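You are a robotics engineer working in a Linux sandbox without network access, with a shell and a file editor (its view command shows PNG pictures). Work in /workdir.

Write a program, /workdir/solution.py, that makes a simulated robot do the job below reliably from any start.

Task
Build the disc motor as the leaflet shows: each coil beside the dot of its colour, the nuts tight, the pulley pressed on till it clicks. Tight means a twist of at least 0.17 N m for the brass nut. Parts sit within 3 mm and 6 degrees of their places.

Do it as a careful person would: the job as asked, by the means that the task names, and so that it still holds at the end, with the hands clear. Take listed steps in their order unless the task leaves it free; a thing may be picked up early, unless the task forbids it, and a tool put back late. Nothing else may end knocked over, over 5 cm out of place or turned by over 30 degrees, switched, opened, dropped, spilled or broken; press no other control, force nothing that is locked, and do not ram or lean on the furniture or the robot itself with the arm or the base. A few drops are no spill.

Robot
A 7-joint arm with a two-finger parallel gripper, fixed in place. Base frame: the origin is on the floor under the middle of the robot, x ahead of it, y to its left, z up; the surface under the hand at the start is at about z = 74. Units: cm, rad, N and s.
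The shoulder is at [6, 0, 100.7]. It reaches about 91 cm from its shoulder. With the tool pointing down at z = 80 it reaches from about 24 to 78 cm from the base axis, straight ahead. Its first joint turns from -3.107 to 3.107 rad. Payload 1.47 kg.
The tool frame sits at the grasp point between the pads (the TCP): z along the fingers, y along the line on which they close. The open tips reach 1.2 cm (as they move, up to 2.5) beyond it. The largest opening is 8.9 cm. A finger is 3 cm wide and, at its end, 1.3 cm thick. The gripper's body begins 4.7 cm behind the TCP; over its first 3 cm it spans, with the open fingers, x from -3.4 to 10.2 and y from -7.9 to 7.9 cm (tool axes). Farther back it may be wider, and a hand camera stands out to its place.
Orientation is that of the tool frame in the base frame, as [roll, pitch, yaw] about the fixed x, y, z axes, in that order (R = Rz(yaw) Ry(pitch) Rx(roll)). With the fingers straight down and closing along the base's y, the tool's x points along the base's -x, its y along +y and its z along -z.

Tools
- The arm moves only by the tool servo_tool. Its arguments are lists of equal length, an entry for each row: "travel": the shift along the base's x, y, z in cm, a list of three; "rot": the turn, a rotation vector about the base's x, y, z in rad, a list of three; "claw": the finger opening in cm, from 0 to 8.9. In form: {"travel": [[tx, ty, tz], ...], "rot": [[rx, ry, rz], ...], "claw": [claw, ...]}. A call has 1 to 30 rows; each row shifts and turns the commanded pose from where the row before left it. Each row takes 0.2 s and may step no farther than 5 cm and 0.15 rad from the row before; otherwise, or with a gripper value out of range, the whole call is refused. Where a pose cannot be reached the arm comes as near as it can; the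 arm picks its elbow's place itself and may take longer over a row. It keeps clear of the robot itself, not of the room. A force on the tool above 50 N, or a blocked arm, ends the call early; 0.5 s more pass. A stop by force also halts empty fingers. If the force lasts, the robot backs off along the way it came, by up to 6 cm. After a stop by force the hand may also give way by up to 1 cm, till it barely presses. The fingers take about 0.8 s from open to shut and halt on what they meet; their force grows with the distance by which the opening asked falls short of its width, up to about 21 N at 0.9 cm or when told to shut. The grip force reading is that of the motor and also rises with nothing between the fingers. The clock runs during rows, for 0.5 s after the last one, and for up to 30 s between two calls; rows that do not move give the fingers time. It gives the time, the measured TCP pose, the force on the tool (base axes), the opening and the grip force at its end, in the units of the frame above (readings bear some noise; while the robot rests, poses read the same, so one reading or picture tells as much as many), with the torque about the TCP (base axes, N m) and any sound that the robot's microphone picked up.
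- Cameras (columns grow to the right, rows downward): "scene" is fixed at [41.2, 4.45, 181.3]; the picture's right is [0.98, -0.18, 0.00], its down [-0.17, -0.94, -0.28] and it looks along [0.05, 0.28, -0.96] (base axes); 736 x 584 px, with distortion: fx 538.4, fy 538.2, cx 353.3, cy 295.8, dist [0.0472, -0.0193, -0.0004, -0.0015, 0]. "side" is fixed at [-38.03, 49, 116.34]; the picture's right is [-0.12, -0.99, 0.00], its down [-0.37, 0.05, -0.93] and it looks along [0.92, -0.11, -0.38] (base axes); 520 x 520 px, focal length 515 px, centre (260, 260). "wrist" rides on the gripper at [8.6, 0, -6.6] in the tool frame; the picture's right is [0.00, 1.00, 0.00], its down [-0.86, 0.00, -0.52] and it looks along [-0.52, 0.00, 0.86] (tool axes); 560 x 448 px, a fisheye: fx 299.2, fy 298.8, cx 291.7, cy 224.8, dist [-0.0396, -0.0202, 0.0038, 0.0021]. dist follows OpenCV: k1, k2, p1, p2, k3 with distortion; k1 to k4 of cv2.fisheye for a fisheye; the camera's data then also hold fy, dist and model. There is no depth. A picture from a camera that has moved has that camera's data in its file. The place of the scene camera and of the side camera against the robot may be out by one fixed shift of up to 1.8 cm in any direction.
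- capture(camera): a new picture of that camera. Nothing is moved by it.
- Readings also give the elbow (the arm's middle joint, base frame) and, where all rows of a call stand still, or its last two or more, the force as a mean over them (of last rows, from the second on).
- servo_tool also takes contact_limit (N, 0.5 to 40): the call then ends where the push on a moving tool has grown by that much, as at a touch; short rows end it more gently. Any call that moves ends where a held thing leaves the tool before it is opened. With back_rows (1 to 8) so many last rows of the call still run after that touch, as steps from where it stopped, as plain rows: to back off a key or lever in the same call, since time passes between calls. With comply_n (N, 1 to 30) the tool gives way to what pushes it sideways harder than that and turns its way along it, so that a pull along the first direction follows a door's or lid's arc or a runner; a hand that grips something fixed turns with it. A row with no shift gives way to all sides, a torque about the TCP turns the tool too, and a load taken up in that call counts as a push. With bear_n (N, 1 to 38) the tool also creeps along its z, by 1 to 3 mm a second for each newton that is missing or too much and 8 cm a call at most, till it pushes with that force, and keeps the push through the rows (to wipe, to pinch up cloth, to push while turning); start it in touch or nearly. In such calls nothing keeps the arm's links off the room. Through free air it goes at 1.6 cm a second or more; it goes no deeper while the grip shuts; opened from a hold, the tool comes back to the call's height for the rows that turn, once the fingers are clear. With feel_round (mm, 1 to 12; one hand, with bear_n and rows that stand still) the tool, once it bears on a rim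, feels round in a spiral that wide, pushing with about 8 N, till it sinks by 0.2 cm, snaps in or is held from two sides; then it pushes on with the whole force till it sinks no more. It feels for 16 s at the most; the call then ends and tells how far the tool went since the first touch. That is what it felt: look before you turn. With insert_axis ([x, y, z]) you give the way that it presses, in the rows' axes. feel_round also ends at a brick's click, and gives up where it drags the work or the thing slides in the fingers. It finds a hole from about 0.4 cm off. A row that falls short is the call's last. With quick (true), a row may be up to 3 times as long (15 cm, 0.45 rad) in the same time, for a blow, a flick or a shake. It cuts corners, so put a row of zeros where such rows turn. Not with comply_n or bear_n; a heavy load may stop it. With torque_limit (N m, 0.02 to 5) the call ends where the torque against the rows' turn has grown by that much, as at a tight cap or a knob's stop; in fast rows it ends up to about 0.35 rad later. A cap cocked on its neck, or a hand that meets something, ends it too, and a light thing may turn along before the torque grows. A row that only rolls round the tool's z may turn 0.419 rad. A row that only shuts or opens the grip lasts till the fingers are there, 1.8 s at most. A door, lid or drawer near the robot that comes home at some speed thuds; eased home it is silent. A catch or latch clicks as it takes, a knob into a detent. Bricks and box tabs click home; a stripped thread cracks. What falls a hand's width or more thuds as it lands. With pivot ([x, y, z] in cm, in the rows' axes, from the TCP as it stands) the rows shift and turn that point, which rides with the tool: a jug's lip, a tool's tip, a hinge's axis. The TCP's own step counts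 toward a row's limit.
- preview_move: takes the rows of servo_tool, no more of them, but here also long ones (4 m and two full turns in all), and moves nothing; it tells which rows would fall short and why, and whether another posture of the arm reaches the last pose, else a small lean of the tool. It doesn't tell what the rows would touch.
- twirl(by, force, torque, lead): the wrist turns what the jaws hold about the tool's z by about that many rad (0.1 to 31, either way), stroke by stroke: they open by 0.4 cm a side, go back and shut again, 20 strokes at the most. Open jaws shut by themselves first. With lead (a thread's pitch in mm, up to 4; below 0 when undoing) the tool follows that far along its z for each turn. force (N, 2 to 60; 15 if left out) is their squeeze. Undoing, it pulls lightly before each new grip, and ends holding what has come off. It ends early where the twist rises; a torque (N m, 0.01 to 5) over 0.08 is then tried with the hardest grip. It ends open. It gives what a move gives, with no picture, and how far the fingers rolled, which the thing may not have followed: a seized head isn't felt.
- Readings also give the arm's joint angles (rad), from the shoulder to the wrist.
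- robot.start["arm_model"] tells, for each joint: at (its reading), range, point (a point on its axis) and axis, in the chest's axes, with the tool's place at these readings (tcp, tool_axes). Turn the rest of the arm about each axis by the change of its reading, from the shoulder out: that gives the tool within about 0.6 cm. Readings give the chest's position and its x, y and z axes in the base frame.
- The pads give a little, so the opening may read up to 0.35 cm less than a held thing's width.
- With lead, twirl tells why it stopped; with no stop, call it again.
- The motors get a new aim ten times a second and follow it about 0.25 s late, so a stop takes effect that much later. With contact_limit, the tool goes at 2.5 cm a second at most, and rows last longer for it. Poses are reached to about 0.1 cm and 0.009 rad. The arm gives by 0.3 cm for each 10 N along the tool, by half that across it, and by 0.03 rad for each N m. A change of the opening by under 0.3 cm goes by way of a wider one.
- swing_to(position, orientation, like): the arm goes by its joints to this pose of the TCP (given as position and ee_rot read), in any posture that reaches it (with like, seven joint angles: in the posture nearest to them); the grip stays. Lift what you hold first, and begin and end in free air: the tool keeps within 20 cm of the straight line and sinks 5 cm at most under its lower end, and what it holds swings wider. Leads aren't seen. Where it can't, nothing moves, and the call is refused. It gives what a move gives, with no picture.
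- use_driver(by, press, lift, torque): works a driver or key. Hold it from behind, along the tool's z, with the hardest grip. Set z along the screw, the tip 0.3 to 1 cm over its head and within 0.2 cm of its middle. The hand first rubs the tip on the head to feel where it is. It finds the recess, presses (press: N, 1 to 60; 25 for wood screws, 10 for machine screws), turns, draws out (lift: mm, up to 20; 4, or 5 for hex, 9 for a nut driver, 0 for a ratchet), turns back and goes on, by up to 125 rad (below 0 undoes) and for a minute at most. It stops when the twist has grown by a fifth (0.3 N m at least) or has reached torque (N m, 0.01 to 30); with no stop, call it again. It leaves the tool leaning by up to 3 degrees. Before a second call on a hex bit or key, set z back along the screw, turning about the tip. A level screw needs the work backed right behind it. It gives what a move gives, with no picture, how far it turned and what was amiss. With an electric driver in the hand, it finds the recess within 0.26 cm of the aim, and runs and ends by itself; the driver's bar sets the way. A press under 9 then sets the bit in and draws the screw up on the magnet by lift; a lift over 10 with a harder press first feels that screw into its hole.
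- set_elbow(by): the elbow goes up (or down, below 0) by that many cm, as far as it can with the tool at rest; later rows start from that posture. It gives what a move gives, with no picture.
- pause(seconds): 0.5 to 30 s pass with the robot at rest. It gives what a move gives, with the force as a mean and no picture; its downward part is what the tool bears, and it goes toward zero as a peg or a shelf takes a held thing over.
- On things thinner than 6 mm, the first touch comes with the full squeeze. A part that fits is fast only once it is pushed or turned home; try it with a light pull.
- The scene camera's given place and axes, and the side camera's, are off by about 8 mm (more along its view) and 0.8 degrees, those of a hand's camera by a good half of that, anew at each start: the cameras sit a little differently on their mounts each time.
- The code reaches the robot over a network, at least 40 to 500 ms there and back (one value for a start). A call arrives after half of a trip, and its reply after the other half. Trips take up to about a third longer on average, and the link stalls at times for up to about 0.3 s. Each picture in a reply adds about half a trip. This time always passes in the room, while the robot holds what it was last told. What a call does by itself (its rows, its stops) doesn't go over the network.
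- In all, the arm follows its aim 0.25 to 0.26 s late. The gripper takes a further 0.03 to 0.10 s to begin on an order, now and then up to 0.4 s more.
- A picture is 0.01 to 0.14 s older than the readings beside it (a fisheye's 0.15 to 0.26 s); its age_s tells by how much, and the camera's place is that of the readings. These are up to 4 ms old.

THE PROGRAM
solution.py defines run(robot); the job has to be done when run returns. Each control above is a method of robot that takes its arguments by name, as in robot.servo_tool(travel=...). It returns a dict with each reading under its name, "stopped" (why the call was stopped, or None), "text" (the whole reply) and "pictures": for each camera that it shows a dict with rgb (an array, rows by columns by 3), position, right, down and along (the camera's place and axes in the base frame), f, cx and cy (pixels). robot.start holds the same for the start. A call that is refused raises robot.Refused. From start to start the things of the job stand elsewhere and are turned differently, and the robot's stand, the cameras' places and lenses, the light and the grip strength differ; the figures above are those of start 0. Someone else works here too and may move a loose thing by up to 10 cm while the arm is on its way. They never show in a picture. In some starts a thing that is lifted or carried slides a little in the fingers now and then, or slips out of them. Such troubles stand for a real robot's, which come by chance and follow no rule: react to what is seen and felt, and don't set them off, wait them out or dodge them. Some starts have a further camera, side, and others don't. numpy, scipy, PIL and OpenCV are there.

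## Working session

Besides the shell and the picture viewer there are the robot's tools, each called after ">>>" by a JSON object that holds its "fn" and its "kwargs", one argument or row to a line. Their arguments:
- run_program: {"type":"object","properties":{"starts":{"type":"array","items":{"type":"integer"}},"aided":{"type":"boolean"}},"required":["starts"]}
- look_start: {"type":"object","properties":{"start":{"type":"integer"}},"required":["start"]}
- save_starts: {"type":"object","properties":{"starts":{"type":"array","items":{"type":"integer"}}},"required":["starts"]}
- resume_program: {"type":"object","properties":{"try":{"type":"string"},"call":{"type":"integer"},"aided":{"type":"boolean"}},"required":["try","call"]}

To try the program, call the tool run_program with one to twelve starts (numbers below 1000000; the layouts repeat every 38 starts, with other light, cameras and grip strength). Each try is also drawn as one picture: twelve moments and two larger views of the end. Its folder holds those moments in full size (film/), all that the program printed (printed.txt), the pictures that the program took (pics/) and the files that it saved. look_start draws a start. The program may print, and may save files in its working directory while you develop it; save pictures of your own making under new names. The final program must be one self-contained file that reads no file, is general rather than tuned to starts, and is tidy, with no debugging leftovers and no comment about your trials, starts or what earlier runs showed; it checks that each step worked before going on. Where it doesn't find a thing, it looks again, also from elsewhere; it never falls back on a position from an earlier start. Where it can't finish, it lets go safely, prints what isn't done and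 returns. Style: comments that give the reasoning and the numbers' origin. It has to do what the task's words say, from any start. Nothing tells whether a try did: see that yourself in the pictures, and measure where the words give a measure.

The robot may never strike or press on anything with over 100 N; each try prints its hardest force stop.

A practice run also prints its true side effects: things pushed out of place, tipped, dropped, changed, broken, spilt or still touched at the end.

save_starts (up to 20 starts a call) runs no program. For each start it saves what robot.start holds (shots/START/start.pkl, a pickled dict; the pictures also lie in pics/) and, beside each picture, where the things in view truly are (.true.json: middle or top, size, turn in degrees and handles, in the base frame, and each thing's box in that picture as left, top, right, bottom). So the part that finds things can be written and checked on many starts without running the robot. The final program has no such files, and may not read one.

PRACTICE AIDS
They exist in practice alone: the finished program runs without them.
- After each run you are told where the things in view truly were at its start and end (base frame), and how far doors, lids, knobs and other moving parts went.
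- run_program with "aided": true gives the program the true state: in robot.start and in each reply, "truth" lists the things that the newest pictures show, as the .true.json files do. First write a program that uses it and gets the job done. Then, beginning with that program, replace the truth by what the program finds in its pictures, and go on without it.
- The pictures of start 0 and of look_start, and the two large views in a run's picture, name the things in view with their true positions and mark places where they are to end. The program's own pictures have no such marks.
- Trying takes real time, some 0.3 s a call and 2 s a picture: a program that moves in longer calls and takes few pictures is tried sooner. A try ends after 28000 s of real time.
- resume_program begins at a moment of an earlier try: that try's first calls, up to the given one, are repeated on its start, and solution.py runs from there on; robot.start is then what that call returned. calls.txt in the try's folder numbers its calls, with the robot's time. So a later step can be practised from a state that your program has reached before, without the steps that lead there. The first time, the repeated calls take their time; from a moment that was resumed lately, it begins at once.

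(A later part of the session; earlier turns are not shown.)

View /workdir/v/a.png

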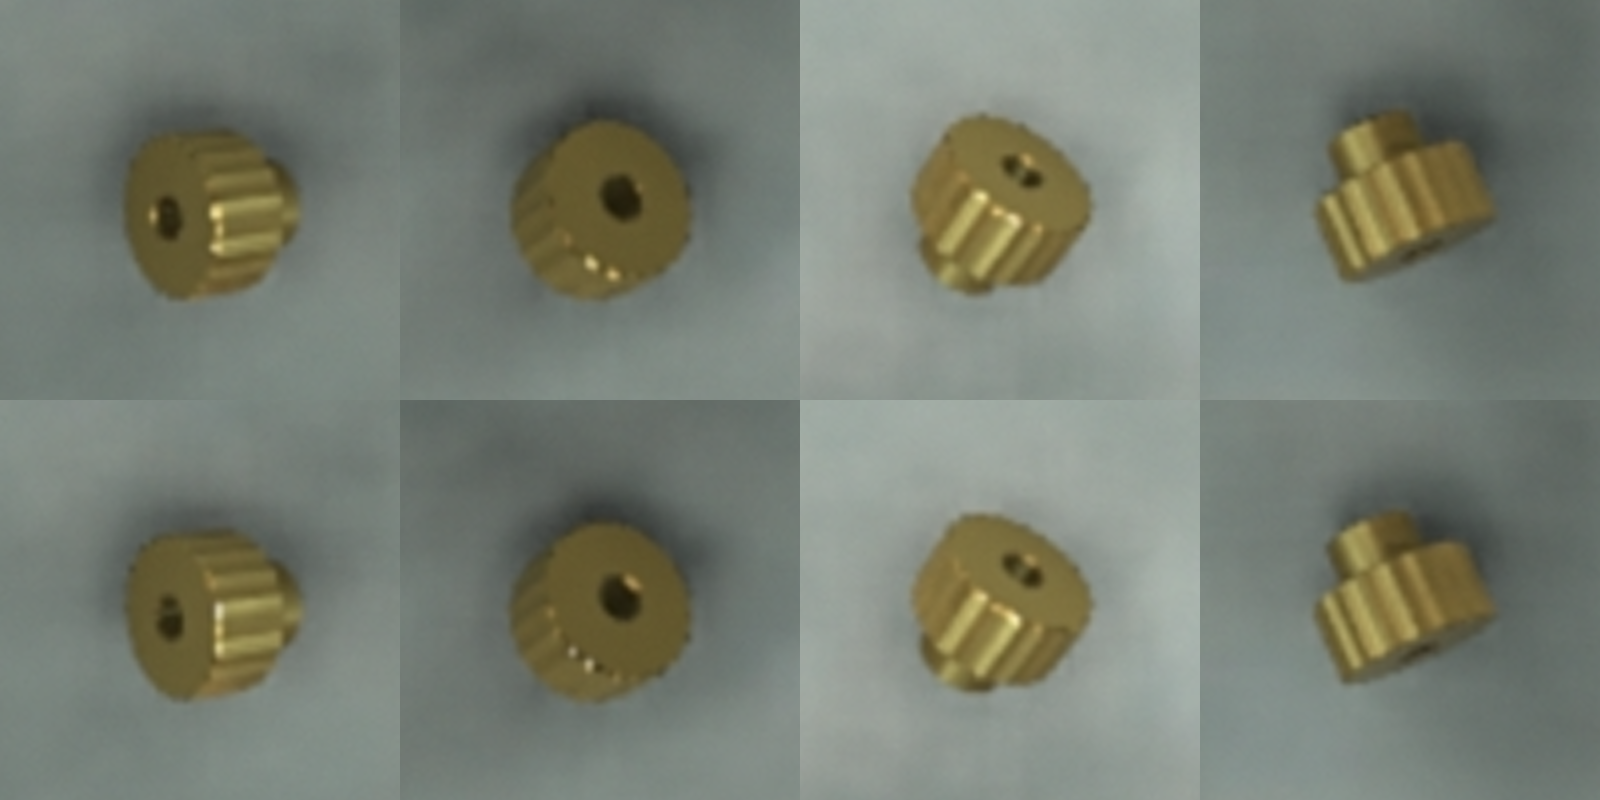

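```bash
cd /workdir; cat src/e_job.py | sed -n 460,900p
```

```text
        seen, views, others = Thing(thing.kind, thing.pose), [arm.look()], self.things(thing)
        score = settle(seen, views, others, 0.8)
        log('hover', thing.kind, score, scores(thing, views, others)[0], seen.position - thing.position)  #DBG
        if score < CONVINCING[thing.kind] * (1 if thing.upright else 0.6):
            self.loose.remove(thing)
            raise Trouble(f'the {thing.kind} is not where it was')
        aim = plan.aim
        # A fallen part was measured from four sides, which one view outweighs only by a clear gain.
        if thing.upright or score > scores(thing, views, others)[0] + 0.12:
            aim, thing.pose = aim + [*seen.position - thing.position, 0, 0], seen.pose
        self.loose.remove(thing)
        self.fumbled.append(aim)
        # A leaning part may stand higher than it was measured, so there an early touch is worth a try.
        early = 0.25 if thing.upright else 1.2
        if arm.move(raised(aim, rise + 0.8), aim, step=0.45, contact_limit=5) and arm.aim[2] > aim[2] + early:
            raise Trouble(f'the fingers met something on the way down to the {thing.kind}')
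        arm.grip(0)
        if abs(arm.gap - plan.width) > 0.35:
            arm.grip(plan.opening)
            raise Trouble(f'the fingers missed the {thing.kind}')
        self.fumbled.pop()
        view = arm.look()
        # The fingers have turned it square and pushed it into their middle.
        thing.pose, closing = plan.squaring @ thing.pose, view.hand[:3, 1]
        thing.pose = make_pose(closing * (closing @ (view.hand[:3, 3] - thing.middle))) @ thing.pose
        before = thing.position.copy()  #DBG
        if thing.upright:
            score = settle(thing, [view], self.things(), 0.3)
        self.held, self.grasp, self.width = thing, np.linalg.inv(view.hand) @ thing.pose, arm.gap
        log('gripped', score, thing.position - before, 'in hand', self.grasp[:3, 3])  #DBG
        if not thing.upright:
            self.check_held(view)
        if thing.kind in TWO_ENDED and way_to_rest(thing.kind, -self.grasp[:3, 2])[0] < self.rest[0]:
            self.grasp = Thing(thing.kind, self.grasp).flipped().pose

    @property
    def rest(self):
        return way_to_rest(self.held.kind, self.grasp[:3, 2])

    def check_grip(self):
        if self.held and self.arm.gap < self.width - 0.6:
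            kind, self.held = self.held.kind, None
            raise Trouble(f'the {kind} slipped out of the fingers')

    def check_held(self, view):
        """Measure how the part sits now: it can slide along the pads and pitch between them."""
        self.check_grip()
        thing, (across, closing, along) = self.held, view.hand[:3, :3].T
        thing.pose, others = view.hand @ self.grasp, self.things()
        known = scores(thing, [view], others)[0]
        steps = lattice(np.linspace(-0.8, 0.8, 17), np.linspace(-0.8, 0.8, 17))
        shifts, pads = steps @ [across, along], apply(view.hand, [0, 0, finger_tip(self.width) - 0.5])
        tries = [(0, Thing(thing.kind, thing.pose))]
        for pitch in np.linspace(-0.3, 0.3, 13):
            guess = Thing(thing.kind, make_pose(pads, pitch * closing) @ make_pose(-pads) @ thing.pose)
            result = scores(guess, [view], others, shifts, coarse=True) - 0.05 * np.hypot(*steps.T)
            guess.pose[:3, 3] += shifts[result.argmax()]
            tries.append((result.max() - 0.1 * abs(pitch), guess))
        freedoms = [[*0.1 * across, 0, 0, 0], [*0.1 * along, 0, 0, 0], [*0.03 * closing, 0, 0, 0],
                    [0, 0, 0, *0.05 * closing], [0, 0, 0, *0.05 * (thing.kind == 'plate') * UP]]
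        guesses = [tries[0][1], max(tries, key=lambda pair: pair[0])[1]]
        near, far = (fit(guess, [view], others, freedoms) for guess in guesses)
        best = guesses[int(far > near + 0.05)]
        grasp = np.linalg.inv(view.hand) @ best.pose; log('held', thing.kind, known, near, far, grasp[:3, 3] - self.grasp[:3, 3], np.degrees(Rotation.from_matrix(grasp[:3, :3] @ self.grasp[:3, :3].T).as_rotvec()))  #DBG
        # One view tells distance less well than the bench did, so only a clear gain counts, the more
        # so for a long slide: a dark part before a dark ground also fits farther down the line of sight.
        length = np.linalg.norm(best.position - thing.position)
        if scores(best, [view], others)[0] > known + max(0.12, 0.3 * length):
            thing.pose, self.grasp = best.pose, np.linalg.inv(view.hand) @ best.pose

    def aim_for(self, position, yaw):
        """The aim at which the held part rests on a surface at position, upright if it can."""
        held, tilt = Thing(self.held.kind, self.grasp), self.rest[1]
        height = -((held.skin - held.middle) @ hand_pose([0, 0, 0, 0, tilt])[2, :3]).min()
        return aim_with(held.middle, position + height * UP, yaw, tilt)

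    def release(self, spare):
        """Open a little, and rise until the tips are above the part."""
        arm, thing = self.arm, self.held
        thing.pose, self.held = arm.hand @ self.grasp, None
        arm.grip(self.width + spare)
        rise = thing.skin[:, 2].max() + 2.0 - lowest(arm.aim, finger_boxes(arm.gap))
        arm.move(raised(arm.aim, rise), step=1.0)

    def plan_drop(self, position, yaws):
        """Of these yaws, the one that leaves the most room when the fingers open, and that room."""
        arm, points, boxes = self.arm, self.obstacles(), finger_boxes(self.width + 0.7) + BODY
        plans = []
        for yaw in yaws:
            aim = self.aim_for(position, yaw)
            if reachable(aim) and reachable(raised(aim, 8)):
                room = clearance(aim, boxes, points)
                turn = abs(yaw - bearing_of(position) - arm.aim[3] + bearing_of(arm.aim))
                plans.append((min(room, 1.0) - 0.03 * turn, yaw, room))
        log('plan_drop', np.array(max(plans, default=[0])))  #DBG
        return max(plans)[1:] if plans else (yaws[len(yaws) // 2], -1)

    def free_spot(self, keep_off):
        """A place nearby, in easy reach, with room to put the held part down and grip it anew."""
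        (lean, tilt), boxes = self.rest, finger_boxes(5) + BODY
        points = np.vstack([self.obstacles(), *keep_off])
        spots = [polar_aim(self.facing + bearing, distance, self.table, 0, 0)[:3]
                 for bearing, distance in lattice(np.arange(-1.3, 1.1, 0.04), range(40, 65, 2))]
        spots = np.array([spot for spot in spots if self.on_bench(spot, 1)])
        rooms = cKDTree(points[:, :2]).query(spots[:, :2])[0] - self.held.shape.radius

        def merit(spot, room):
            # A part that has to lie first needs room for the steep grasp that rights it.
            aims = [np.array([*spot + 2.5 * UP, bearing_of(spot), t]) for t in (tilt, *STEEPEST * bool(lean))]
            hand = min(clearance(aim, boxes, points) if reachable(aim) and reachable(raised(aim, 8)) else -3
                       for aim in aims)
            return min(room, 6) + 3 * min(room, hand, 1.2) - 0.1 * np.linalg.norm(spot - self.arm.aim[:3])

        return max(zip(spots, rooms), key=lambda pair: merit(*pair))[0]

    def set_down(self, keep_off=()):
        """Put the held part on the bench. If it has to lie, it is pointed at the shoulder, which
        suits the steep grasp that rights it."""
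        arm, thing, spot = self.arm, self.held, self.free_spot(keep_off)
        log('SET DOWN', thing.kind, spot, self.rest)  #DBG
        by_its_ends, (lean, tilt) = abs(self.grasp[1, 2]) > 0.7, self.rest
        rolls = [-TAU / 4, TAU / 4] if by_its_ends else [0] if lean or abs(tilt) > 0.3 else ROLLS
        yaw, _ = self.plan_drop(spot, bearing_of(spot) + np.array(rolls))
        self.travel(self.aim_for(spot + 1.5 * UP, yaw))
        self.check_held(arm.look())
        arm.move(self.aim_for(spot + 0.7 * UP, yaw), self.aim_for(spot - 0.5 * UP, yaw), step=0.2, contact_limit=3)
        self.check_grip()
        self.release(1.0)
        if lean_of(thing.pose) < 0.1:
            thing.pose = make_pose([*thing.position[:2], self.table], yaw_of(thing.pose) * UP)
            self.loose.append(thing)
            return thing
        arm.move(within_reach(raised(arm.aim, 4)))
        thing = self.examine(thing.kind, thing.colour, thing.middle, [thing.pose])
        if thing is None:
            raise Trouble('the part did not stay where it was put')
        return thing

    def hook_nearer(self, plate):
        """Draw in a plate whose boss is out of reach, with the shut tips in its nearest window."""
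        arm, tip = self.arm, [-1.5, 0, finger_tip(0)]
        yaw, tilt = bearing_of(plate.position), 0.85

        def at_window(rise):
            window = min(apply(plate.pose, [(*p, 0) for p in WINDOWS]), key=range_of)
            return aim_with(tip, window + rise * UP, yaw, tilt)

        arm.claw = 0
        self.travel(within_reach(at_window(2.5)))
        if settle(plate, [arm.look()], self.things(), 0.8) < CONVINCING['plate']:
            raise Trouble('the plate is not where it was')
        arm.move(at_window(1.0), at_window(-0.2), step=0.2, contact_limit=3)
        pull = range_of(plate.position) - 80
        arm.move(polar_aim(bearing_of(arm.aim), range_of(arm.aim) - pull, *arm.aim[2:]), step=0.5)
        arm.move(raised(arm.aim, 5))
        plate.pose = make_pose(-(pull - 0.8) * heading(yaw)) @ plate.pose
        view = arm.look()
        spin(plate, [view], self.things(), np.linspace(-0.5, 0.5, 11))
        if settle(plate, [view], self.things(), 2) < CONVINCING['plate']:
            raise Trouble('the plate did not follow the fingers')

    # ------------------------------------------------------------ the stator

    def farthest_stud(self, shift=0):
        return max(range_of(stud + shift) for stud in apply(self.stator.pose, [(*p, 0) for p in STUDS]))

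    def bring_stator_within_reach(self):
        """Nuts need the hand upright over each stud. If one is too far, slide the stator nearer."""
        for _ in range(3):
            if self.farthest_stud() < 69.5:  # the upright hand reaches 70 cm where sleeves enter
                return
            start = self.stator.position.copy()
            shifts = [next((d * way for d in np.arange(1, 20, 0.5) if self.farthest_stud(d * way) < 68), 20 * way)
                      for way in map(heading, bearing_of(start) + np.pi + np.linspace(-0.8, 0.8, 9))]

            def room(shift, thing):
                track = np.linspace(start, start + shift, 9)[1:, :2]
                return cKDTree(thing.skin[:, :2]).query(track)[0].min() - self.stator.shape.radius

            def bother(shift):
                crowding = [max(2 - room(shift, t), 0) * (1 if t in self.loose else 3) for t in self.things(self.stator)]
                return sum(crowding) + 0.3 * np.linalg.norm(shift)

            shift = min(shifts, key=bother)
            log('PULL', shift, [(t.kind, round(room(shift, t), 1)) for t in self.things(self.stator) if room(shift, t) < 4])  #DBG
            for thing in [thing for thing in self.loose if room(shift, thing) < 1.0]:
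                self.pick(thing, self.plan_grasp(thing))
                self.set_down([self.stator.skin + shift])
            self.pull_stator(shift)

    def pull_stator(self, shift):
        """Pulled by its leading pole, the stator follows without turning much."""
        def pole_aim():
            pole = max(apply(self.stator.pose, [(*p, 2.6) for p in POLES]), key=lambda p: p @ shift)
            across = np.arctan2(*(pole - self.stator.position)[1::-1]) + TAU / 4
            yaw = bearing_of(pole) + wrap(across - bearing_of(pole), np.pi)
            return aim_with([0, 0, finger_tip(1.4)], pole, yaw, 0)

        arm = self.arm
        arm.claw = 2.8
        self.travel(raised(pole_aim(), 4))
        self.check_stator(arm.look())
        if arm.move(raised(pole_aim(), 2.5), pole_aim(), step=0.45, contact_limit=5):
            raise Trouble('the fingers met something on the way down to the pole')
        arm.grip(0)
        start = arm.hand[:3, 3] * [1, 1, 0]
        arm.move(arm.aim + [*shift, 0, 0], step=0.6)
        end = arm.hand[:3, 3] * [1, 1, 0]
        arm.grip(2.8)
        arm.move(raised(arm.aim, 9))
        view = arm.look()
        # The pole has come along with the hand; the stator may have swung round it.
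        guesses = [Thing('stator', make_pose(end, turn * UP) @ make_pose(-start) @ self.stator.pose)
                   for turn in np.linspace(-0.8, 0.8, 55)]
        self.stator = max(guesses, key=lambda guess: slide(guess, [view], (), 0.6, 0.2))
        self.check_stator(view)

    # ------------------------------------------------------------ fitting parts

    def yaws_for(self, seat):
        bearing = bearing_of(self.seat_position(seat, 0))
        if seat.kind == 'nut':  # wound up, ready for the first stroke
            return np.array([bearing + STROKE / 2])
        if seat.kind == 'plate':  # one of the three ways in which its holes meet the studs
            twist = yaw_of(hand_pose(self.arm.aim) @ self.grasp) - self.arm.aim[3]
            rolls = wrap(yaw_of(self.stator.pose) - twist + np.arange(3) * TAU / 3 - bearing)
            return bearing + rolls[np.abs(rolls) < ROLL_LIMIT - 0.1]
        return bearing + ROLLS

    def take(self, thing, seat):
        """Get the part into the hand in a grasp that suits its seat, by way of the bench if need be."""
        for _ in range(6):
            plan = self.plan_grasp(thing)
            if plan is None and thing.kind == 'plate' and thing.upright:
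                self.hook_nearer(thing)
                plan = self.plan_grasp(thing)
            self.pick(thing, plan)
            if plan.plain:
                return
            # Tall parts leave room for a tilted hand at their seats, and stand poorly on the bench.
            if seat.kind in ('shaft', 'sleeve') and self.rest[0] == 0:
                if self.plan_drop(self.seat_position(seat, seat.height), self.yaws_for(seat))[1] > 0.3:
                    return
            thing = self.set_down()
        raise Trouble(f'the {seat.name} could not be set upright')

    def above_seat(self, height):
        """How far the held part's foot stands above this height on the stator."""
        self.check_grip()
        return (self.arm.hand @ self.grasp)[2, 3] - self.table - height

    def insert(self, seat):
        """Lower the held part into its seat. If it lands on a rim, feel round for the hole."""
        arm, height = self.arm, THREAD if seat.kind == 'nut' else seat.height
        # The fingers land on the plate's boss 0.3 cm before the upper bearing is home.
        home = 0.55 if seat.name == 'upper bearing' else 0.25
        # A part's height in the hand may be misjudged by 0.4 cm, but a rim would hold it higher still.
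        past_the_rim = np.clip((seat.entry - height) / 2, home, 0.55)
        # Parts slide home with less than 8 N; the pulley's catch takes about 10 N.
        force, beyond = {'nut': (4, 0.45), 'pulley': (14, 0.9)}.get(seat.kind, (8, 0.45))
        yaw, _ = self.plan_drop(self.seat_position(seat, height), self.yaws_for(seat))

        def at(level):
            return self.aim_for(self.seat_position(seat, level), yaw)

        self.travel(at(seat.entry + 1.2))
        for _ in range(2):
            # Part and stator are measured in the same picture, so the camera's errors cancel.
            view = arm.look()
            self.check_held(view)
            self.check_stator(view)
            yaw = min(self.yaws_for(seat), key=lambda y: abs(y - yaw)) if seat.kind == 'plate' else yaw
            arm.move(at(seat.entry + 0.3), at(height - beyond), step=0.3, contact_limit=force)
            log('lowered', self.above_seat(height))  #DBG
            if self.above_seat(height) > home and 'snap' not in arm.sounds:
                arm.rows([arm.aim] * 2, bear_n=10, feel_round=4, insert_axis=[0, 0, -1])
                arm.catch_up(yaw)
                log('felt', self.above_seat(height))  #DBG
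            # Well below the seat, the part has gone down beside it.
            if -0.75 < self.above_seat(height) < past_the_rim or 'snap' in arm.sounds:
                return
            if arm.move(raised(arm.aim, -self.above_seat(seat.entry + 1.2)), step=0.45, contact_limit=8):
                self.release(0.7)  # it is stuck, and more pull would lift the stator
                break
        raise Trouble(f'the {seat.name} did not go home')

    def screw_on(self):
        """Spin the nut down in long strokes of the wrist, then let twirl tighten it."""
        arm, start = self.arm, self.arm.aim.copy()
        # 0.24 N m leaves a margin over the 0.17 asked for. A weak grip slips on the nut before that.
        torques = [0.24, 0.21, 0.19]
        for stroke in range(14):  # the 6 mm of thread take 7 strokes
            if stroke:
                arm.grip(self.width + 0.9)
                arm.roll_to(start[3])
                arm.grip(0)
                if abs(arm.gap - self.width) > 0.3:
                    break
            if arm.roll_to(start[3] - STROKE, PITCH * STROKE / TAU, torque_limit=0.1):
                reply = arm.note(arm.robot.twirl(by=1.5, lead=10 * PITCH, torque=torques[0]))
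                arm.catch_up()
                log('twirl', torques[0], reply['stopped'])  #DBG
                if 'torque asked' in (reply['stopped'] or ''):
                    return
                torques = torques[1:] or torques
        raise Trouble('the nut did not get tight')

    def press(self, seat, gap, force):
        """Push the seated part home with the finger tips; tells how far it then stands proud."""
        arm, top = self.arm, seat.height + SHAPES[seat.kind].height

        def at(level):
            return aim_with([0, 0, finger_tip(gap)], self.seat_position(seat, level), arm.aim[3], 0)

        arm.claw = max(arm.claw, 2.5)
        self.travel(at(seat.entry + 2.5))
        arm.grip(gap)
        arm.move(at(top + 0.8), at(top - 0.3 - 0.03 * force), step=0.2, contact_limit=force)
        proud = arm.hand[2, 3] - finger_tip(gap) - self.table - top
        log('pressed', proud)  #DBG
        arm.move(at(seat.entry + 2.5), step=1.0)
        arm.grip(4.5)
        return proud

    def sits_in(self, thing, seat):
        """Whether a part that slipped or was let go is in this seat already, a nut on its thread."""
        offset = thing.position - self.seat_position(seat, seat.height)
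        slack = {'nut': THREAD - seat.height, 'pulley': 0.5}.get(seat.kind, 0)
        return lean_of(thing.pose) < 0.1 and np.hypot(*offset[:2]) < 0.3 and offset[2] < slack + 0.2

    def verify(self, seat):
        """The part's edges must show where the leaflet has it."""
        view = self.arm.look()
        self.track_stator(view, self.seated(seat))
        seen = self.seated(seat); log('VERIFY', seat.name, settle(seen, [view], self.things(), 0.4), seen.position - self.seated(seat).position)  #DBG
        if not still_there(self.seated(seat), [view], self.things()):
            raise Trouble(f'the {seat.name} does not show in its place')

    def parts_for(self, seat):
        parts = [thing for thing in self.loose if (thing.kind, thing.colour) == (seat.kind, seat.colour)]
        if not parts:
            raise Trouble(f'no {seat.kind} was found')
        return parts

    def fit_part(self, seat):
        log('SEAT', seat.name, seat.colour)  #DBG
        self.step = self.seats.index(seat)  #DBG
        # What lies on or by the motor goes first, as it may be in the way of the others.
        thing = min(self.parts_for(seat), key=lambda thing: np.linalg.norm(thing.position - self.stator.position))
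        if not self.sits_in(thing, seat):
            self.take(thing, seat)
            self.insert(seat)
        elif seat.kind == 'nut':
            thing.pose = make_pose(thing.position)
            self.pick(thing, self.plan_grasp(thing, [STROKE / 2]))
        else:
            self.loose.remove(thing)
            self.travel(np.array([*self.seat_position(seat, 14), bearing_of(thing.position), 0]))
        if seat.kind == 'nut':
            try:
                self.screw_on()
            finally:  # whatever happens, the nut stays on its thread
                self.release(1.3)
        elif self.held:
            self.release(0.7)
        # 1.7 cm leaves the shaft free between the fingers.
        if seat.name == 'upper bearing' and self.press(seat, 1.7, 5) > 0.25:
            raise Trouble('the upper bearing stands proud')
        if seat.kind == 'pulley' and 'snap' not in self.arm.sounds:
            self.press(seat, 0, 20)
            if 'snap' not in self.arm.sounds:
                raise Trouble('the pulley did not click')
        self.verify(seat)
        seat.done, self.arm.sounds, self.searched, self.fumbled = True, '', [], []

    def let_go(self):
        """Put down what the hand still holds after trouble."""
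        if self.held and self.arm.gap < self.width - 0.6:
            self.held = None
        if self.held:
            self.set_down()

    def check_shaft(self):
        """Only its bearing holds the shaft up, so a falling rotor can knock both out of their seats."""
        bearing, shaft = (next(seat for seat in self.seats if seat.kind == kind) for kind in ('bearing', 'shaft'))
        others = [thing for thing in self.things() if thing.kind != 'shaft']
        if not still_there(self.seated(shaft), self.views_round(self.stator.position + 4 * UP), others):
            bearing.done = shaft.done = False
            for rotor in [thing for thing in self.loose if thing.kind == 'rotor' and apart(thing, self.stator) < -3]:
                self.pick(rotor, self.plan_grasp(rotor))
                self.set_down()
            raise Trouble('the shaft has been knocked over')

    def build(self):
        """Work through the leaflet. After trouble, put down what is held and look everything over."""
        surveyed, attempts, troubles = False, 0, Counter()
        while (seat := next((seat for seat in self.seats if not seat.done), None)) and troubles[seat] < TRIES:
            if self.seats.index(seat) > DROPS.get('last', 99): return  #DBG
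            try:
                if not surveyed:
                    self.let_go()
                    attempts += 1
                    self.survey(attempts - 1)
                    if seat.kind == 'rotor':
                        self.check_shaft()
                    self.parts_for(seat)
                    surveyed, attempts = True, 0
                if not any(seat.done for seat in self.seats):
                    self.bring_stator_within_reach()
                self.fit_part(seat)
            except (Trouble, self.arm.robot.Refused) as trouble:
                print(f'{seat.name}: {str(trouble)[:70]}')
                log('TROUBLE', trouble, 'at', self.arm.reply['clock'])  #DBG
                troubles[seat] += 1
                troubles[seat] += ('was found' in str(trouble)) * 2 * bool(DROPS) - ('TEST' in str(trouble))  #DBG
                if surveyed:
                    self.last_seen, surveyed = self.arm.hand[:3, 3], False


DROPS = {}  #DBG
def run(robot):
    global LOG, DUMP; LOG = open('log.txt', 'w'); DUMP = open('looks.pkl', 'wb'); t0 = time.time()  #DBG
    job = Job(robot)
    job.step = -1; test_setup(job)  #DBG
    job.build()
    for step in (job.let_go, job.withdraw):
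        try:
            step()
        except (Trouble, robot.Refused) as trouble:
            print(f'At the end: {trouble}')
    job.arm.look(); log('real', time.time() - t0)  #DBG
    left = [seat.name for seat in job.seats if not seat.done]
    print('Not done: ' + ', '.join(left) if left else 'The motor is built.')
```

```bash
cd /workdir; cat src/b_shapes.py; grep -n "locate nut\|EXAMINED\|convincing" runs/024_start147/log.txt | cut -c1-260 | head -40
```

```text
# ---------------------------------------------------------------- the kit

class Shape:
    """A part as upright cylinders and edges, with the origin under the middle of its foot.

    drums (x, y, radius, bottom, top) are real cylinders and give edges; fill only stands in for
    other matter, which hides things and is in the way. rings (x, y, radius, z) and lines
    (from, to) are further edges.
    """

    def __init__(self, drums=(), rings=(), lines=(), fill=()):
        self.drums = np.array(drums, float).reshape(-1, 5)
        self.solids = np.array([*drums, *fill], float).reshape(-1, 5)
        self.radius = (np.hypot(*self.solids[:, :2].T) + self.solids[:, 2]).max()
        self.height = self.solids[:, 4].max()
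        self.middle = self.height / 2 * UP
        self.extent = np.hypot(self.radius, self.height / 2)
        self.rings = list(rings)  #DBG
        self.hulls = [np.array(self.skin_of(*solid)) for solid in self.solids]
        self.skin = np.vstack(self.hulls)
        points, tangents = [], []
        for x, y, r, z in [*rings, *[(x, y, r, z) for x, y, r, *ends in drums for z in ends]]:
            a = np.linspace(0, TAU, int(np.clip(TAU * r / 0.2, 14, 90)), endpoint=False)
            points.append(np.c_[x + r * np.cos(a), y + r * np.sin(a), np.full(len(a), z)])
            tangents.append(np.c_[-np.sin(a), np.cos(a), 0 * a])
        for start, end in np.array(lines, float).reshape(-1, 2, 3):
            length = np.linalg.norm(end - start)
            points.append(np.linspace(start, end, int(np.clip(length / 0.3, 6, 40))))
            tangents.append(np.tile((end - start) / length, (len(points[-1]), 1)))
        self.points, self.tangents = np.vstack(points), np.vstack(tangents)

    @staticmethod
    def skin_of(x, y, r, bottom, top):
        """Points on a cylinder's side and ends, close enough together that no finger fits between."""
        circles = [(r, z) for z in np.linspace(top, bottom, int((top - bottom) / 1.5) + 2)]
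        circles += [(inner, z) for inner in np.arange(0, r - 0.4, 0.8) for z in (bottom, top)]
        return [(x + dx, y + dy, z) for radius, z in circles
                for dx, dy in around(radius, np.linspace(0, 360, int(10 * radius) + 4)[1:])]

    def edges(self, eye):
        """Edge points and their tangents, with the outlines that the drums show to this eye."""
        points, tangents = [self.points], [self.tangents]
        for x, y, r, bottom, top in self.drums:
            distance = np.hypot(eye[0] - x, eye[1] - y)
            z = np.arange(bottom + 0.15, top - 0.1, 0.25)
            if distance > 1.5 * r:
                for side in (-1, 1):
                    a = np.arctan2(eye[1] - y, eye[0] - x) + side * np.arccos(r / distance)
                    points.append([x, y, 0] + r * heading(a) + np.outer(z, UP))
                    tangents.append(np.tile(UP, (len(z), 1)))
        return np.vstack(points), np.vstack(tangents)

    def hides(self, points, eye):
        """Which points have a solid, shrunk by 0.4 mm, between them and the eye (own frame)."""
        ray = eye - points
        x, y, r, bottom, top = self.solids.T[:, :, None]
        dx, dy = points[:, 0] - x, points[:, 1] - y
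        a = ray[:, 0] ** 2 + ray[:, 1] ** 2 + 1e-9
        b = (dx * ray[:, 0] + dy * ray[:, 1]) / a
        root = np.sqrt(np.maximum(b * b - (dx * dx + dy * dy - (r - 0.04) ** 2) / a, 0))
        rise = ray[:, 2] + 1e-9
        low, high = (bottom + 0.04 - points[:, 2]) / rise, (top - 0.04 - points[:, 2]) / rise
        enter = np.maximum(np.maximum(-b - root, np.minimum(low, high)), 0)
        leave = np.minimum(np.minimum(-b + root, np.maximum(low, high)), 1)
        return (enter < leave).any(0)


POLES = around(4.4, range(0, 360, 60))
DOTS = around(7.1, range(0, 360, 60))
STUDS = around(8.0, (90, 210, 330))
WINDOWS = around(4.6, (90, 210, 330))
DECK = 1.8
RACK_HOLES = (-7.2, -2.4, 2.4, 7.2)

SHAPES = {
    'stator': Shape(
        drums=[*[(*p, 0.68, DECK, 4.25) for p in POLES], *[(*p, 0.29, DECK, 9.0) for p in STUDS]],
        rings=[(0, 0, 9.2, DECK), (0, 0, 1.45, 2.35), *[(*p, 0.57, DECK) for p in DOTS]],
        fill=[(0, 0, 9.2, 0, DECK), (0, 0, 1.85, DECK, 2.3),
              *[(x, -8.1, 1.2, DECK, 3.2) for x in (-1.2, 0, 1.2)]]),  # the terminal block
    'bearing': Shape([(0, 0, 1.39, 0, 1.2)], [(0, 0, r, z) for r in (1.15, 0.82, 0.62) for z in (0, 1.2)]),
    'coil': Shape([(0, 0, 1.59, 0.05, 2.43)], [(0, 0, 0.76, z) for z in (0.05, 2.43)]),
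    'shaft': Shape([(0, 0, 0.58, 0.05, 1.1), (0, 0, 0.89, 1.1, 2.68), (0, 0, 0.58, 2.68, 8.1)],
                   [(0, 0, 0.47, 8.24)]),
    'rotor': Shape([(0, 0, 5.55, 0.05, 0.78), (0, 0, 1.38, 0.78, 2.15)], [(0, 0, 0.7, 2.15)]),
    'sleeve': Shape([(0, 0, 0.78, 0.05, 5.2)], [(0, 0, 0.41, z) for z in (0.05, 5.2)]),
    'plate': Shape(
        drums=[(0, 0, 1.99, 0.45, 1.28), *[(*p, 0.88, 0.45, 0.73) for p in STUDS]],
        rings=[(0, 0, 1.49, 1.22), *[(*p, 1.19, 0.42) for p in WINDOWS],
               *[(*p, 0.38, 0.73) for p in STUDS]],
        lines=[[5.2 * heading(a) + s * heading(a + TAU / 4) + 0.4 * UP for s in (-6.8, 6.8)]
               for a in np.radians((30, 150, 270))],
        fill=[(0, 0, 5.2, 0, 0.4), *[(*p, 2.8, 0, 0.4) for p in around(4.8, (90, 210, 330))],
              *[(*p, 1.2, 0, 0.4) for p in STUDS]]),
    'nut': Shape([(0, 0, 0.7, 0.03, 0.86), (0, 0, 1.22, 0.86, 1.99)], [(0, 0, 0.34, z) for z in (0.03, 1.99)]),
    'pulley': Shape([(0, 0, 1.69, 0.03, 0.33), (0, 0, 1.69, 1.27, 1.59)], [(0, 0, 0.6, 0.03)],
                    fill=[(0, 0, 1.2, 0.33, 1.27)]),
    'rack': Shape(
        rings=[(x, 0, 0.88, 1.15) for x in RACK_HOLES],
        lines=[[(-10, y, 1.15), (10, y, 1.15)] for y in (-1.5, 1.5)]
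        + [[(x, -1.4, 1.15), (x, 1.4, 1.15)] for x in (-10.05, 10.05)],
        fill=[(x, y, 0.75, 0, 1.15) for x in np.linspace(-9.4, 9.4, 24) for y in (-0.8, 0.8)]),
    # A 42 x 30 cm sheet on a stand: its foot runs along x, and it leans back by 31 degrees.
    'leaflet': Shape(
        lines=[[(-21, 0, 0.2), (21, 0, 0.2)], *[[(x, 0, 0.2), (x, 15.45, 25.9)] for x in (-21, 21)]],
        fill=[(x, y, 1.5, 1.66 * y - 2.5, 1.66 * y) for x in np.linspace(-19.5, 19.5, 15)
              for y in np.arange(1.5, 16, 2.0)]),
}

# All of the stator that shows edges: what stands on its deck, the dots and the rim.
SHAPES['relief'] = Shape(
    rings=[(0, 0, 9.2, DECK)],
    fill=[*[solid for solid in SHAPES['stator'].solids if solid[2] < 9],
          *[(*p, 0.57, DECK, DECK) for p in DOTS], *[(*p, 0.15, 0, DECK) for p in around(9.2, range(0, 360, 2))]])

TWO_ENDED = ('bearing', 'coil', 'sleeve')  # the same either way up


class Thing:
    def __init__(self, kind, pose, colour=None):
        self.kind, self.pose, self.colour = kind, pose, colour
        self.shape = SHAPES[kind]
        self.score = 0.0

    @property
    def position(self):
        return self.pose[:3, 3]

    @property
    def middle(self):
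        return apply(self.pose, self.shape.middle)

    @property
    def skin(self):
        return apply(self.pose, self.shape.skin)

    @property
    def upright(self):
        return lean_of(self.pose) < 0.08

    def flipped(self):
        return Thing(self.kind, self.pose @ make_pose(2 * self.shape.middle, (np.pi, 0, 0)), self.colour)

    def local(self, points):
        return (points - self.position) @ self.pose[:3, :3]


def apart(one, other):
    """The level distance between the circles that enclose two things."""
    return np.hypot(*(one.position - other.position)[:2]) - one.shape.radius - other.shape.radius

362:EXAMINED coil 0.45  [53.87 38.36 77.42] lean 89.97
363:convincing? 1.0 0.88345623 111.01
421:EXAMINED coil 0.71  [42.21 42.75 75.21] lean 0.0
422:convincing? 1.59 0.9043888 221.34
741:EXAMINED plate 0.46  [84.34 28.85 74.63] lean 0.0
742:convincing? 2.07 0.43231916 373.56
1051:locate nut [70.04 13.41 74.39] rest [(0.32, 41, 0.84, 8), (0.32, 41, 0.84, 8), (0.21, 6, 0.79, 81), (0.2, 0, 0.79, 87)] [70.01 13.52 74.84] [-0.11 -0.09  0.99]
1052:EXAMINED nut 0.14  [70.1  13.6  74.99] lean 0.0
1053:convincing? 0.39 0.6924395 -17.39
1077:locate nut [70.04 13.41 74.39] rest [(0.32, 41, 0.85, 8), (0.32, 40, 0.84, 8), (0.21, 7, 0.8, 79), (0.2, 2, 0.8, 81)] [70.   13.51 74.84] [-0.12 -0.07  0.99]
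1078:EXAMINED nut 0.15  [70.11 13.57 74.99] lean 0.0
1079:convincing? 0.42 0.7090366 -13.93
1102:convincing? 0.07 0.0 -56.47
1104:convincing? 0.04 0.0 -62.59
1106:convincing? -0.04 0.0 -72.95
1131:locate nut [62.75 28.81 84.39]  [(0.35, 68, 0.66, 177), (0.35, 69, 0.66, 177), (0.35, 68, 0.67, 177), (0.35, 68, 0.66, 177)] [62.57 28.88 83.57] [ 0.01 -0.04 -1.  ]
1132:EXAMINED nut 0.35 twin [62.57 28.88 83.57] lean 177.53
1178:locate nut [59.24 27.81 77.19]  [(0.19, 1, 0.24, 73), (0.12, -3, 0.18, 98), (0.15, -1, 0.22, 103), (0.15, 0, 0.17, 112)] [58.96 27.53 74.48] [0.62 0.73 0.29]
1179:EXAMINED nut 0.19  [58.93 27.55 74.48] lean 73.09
1180:convincing? 0.53 0.23667987 1.74
1181:locate nut [66.24 29.21 74.99]  [(0.05, -45, 0.06, 84), (0.04, -60, 0.08, 89), (0.06, -51, 0.03, 92), (0.04, -55, 0.07, 97)] [64.58 26.56 75.23] [0.98 0.17 0.09]
1182:EXAMINED nut 0.05  [64.59 26.53 75.23] lean 84.97
1183:convincing? 0.14 0.06441161 -46.0
1249:locate nut [58.75 27.99 76.39]  [(0.21, 2, 0.19, 89), (0.16, -1, 0.16, 113), (0.18, 0, 0.24, 105), (0.03, -29, 0.16, 106)] [59.51 28.   74.79] [0.29 0.96 0.01]
1250:EXAMINED nut 0.23  [59.46 28.02 74.79] lean 89.23
1251:convincing? 0.63 0.20079423 3.33
1275:locate nut [ 78.84 -14.99  74.39] rest [(0.26, 29, 0.38, 86), (0.07, -58, 0.35, 170), (0.26, 29, 0.38, 86), (0.21, 4, 0.38, 88)] [ 79.42 -15.76  75.12] [0.7  0.71 0.06]
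1276:EXAMINED nut 0.26  [ 79.42 -15.76  75.12] lean 86.52
1277:convincing? 0.74 0.3755959 29.97
1278:locate nut [ 77.04 -13.19  74.99] rest [(0.34, 62, 0.41, 75), (0.07, -59, 0.4, 172), (0.26, 29, 0.41, 86), (0.2, 0, 0.38, 88)] [ 78.24 -13.89  74.91] [-0.69 -0.68  0.25]
1279:EXAMINED nut 0.34  [ 78.24 -13.89  74.91] lean 75.57
1280:convincing? 0.95 0.41169462 62.33
1303:convincing? -0.01 0.0 -65.42
1305:convincing? 0.01 0.0 -66.56
1307:convincing? -0.09 0.0 -78.62
1332:locate nut [ 79.64 -15.79  74.39] rest [(0.32, 53, 0.42, 80), (0.06, -67, 0.37, 171), (0.14, -24, 0.38, 86), (0.32, 54, 0.42, 80)] [ 78.13 -13.89  74.93] [-0.7  -0.7   0.16]
1333:EXAMINED nut 0.33  [ 78.12 -13.88  74.93] lean 80.88
1334:convincing? 0.9 0.4250048 54.54
1357:locate nut [70.04 13.41 74.39] rest [(0.3, 33, 0.84, 4), (0.23, 15, 0.78, 79), (0.21, 4, 0.8, 93), (0.3, 33, 0.84, 4)] [69.96 13.4  74.78] [-0.03  0.08  1.  ]
1358:EXAMINED nut 0.22  [69.98 13.35 74.99] lean 0.0
```

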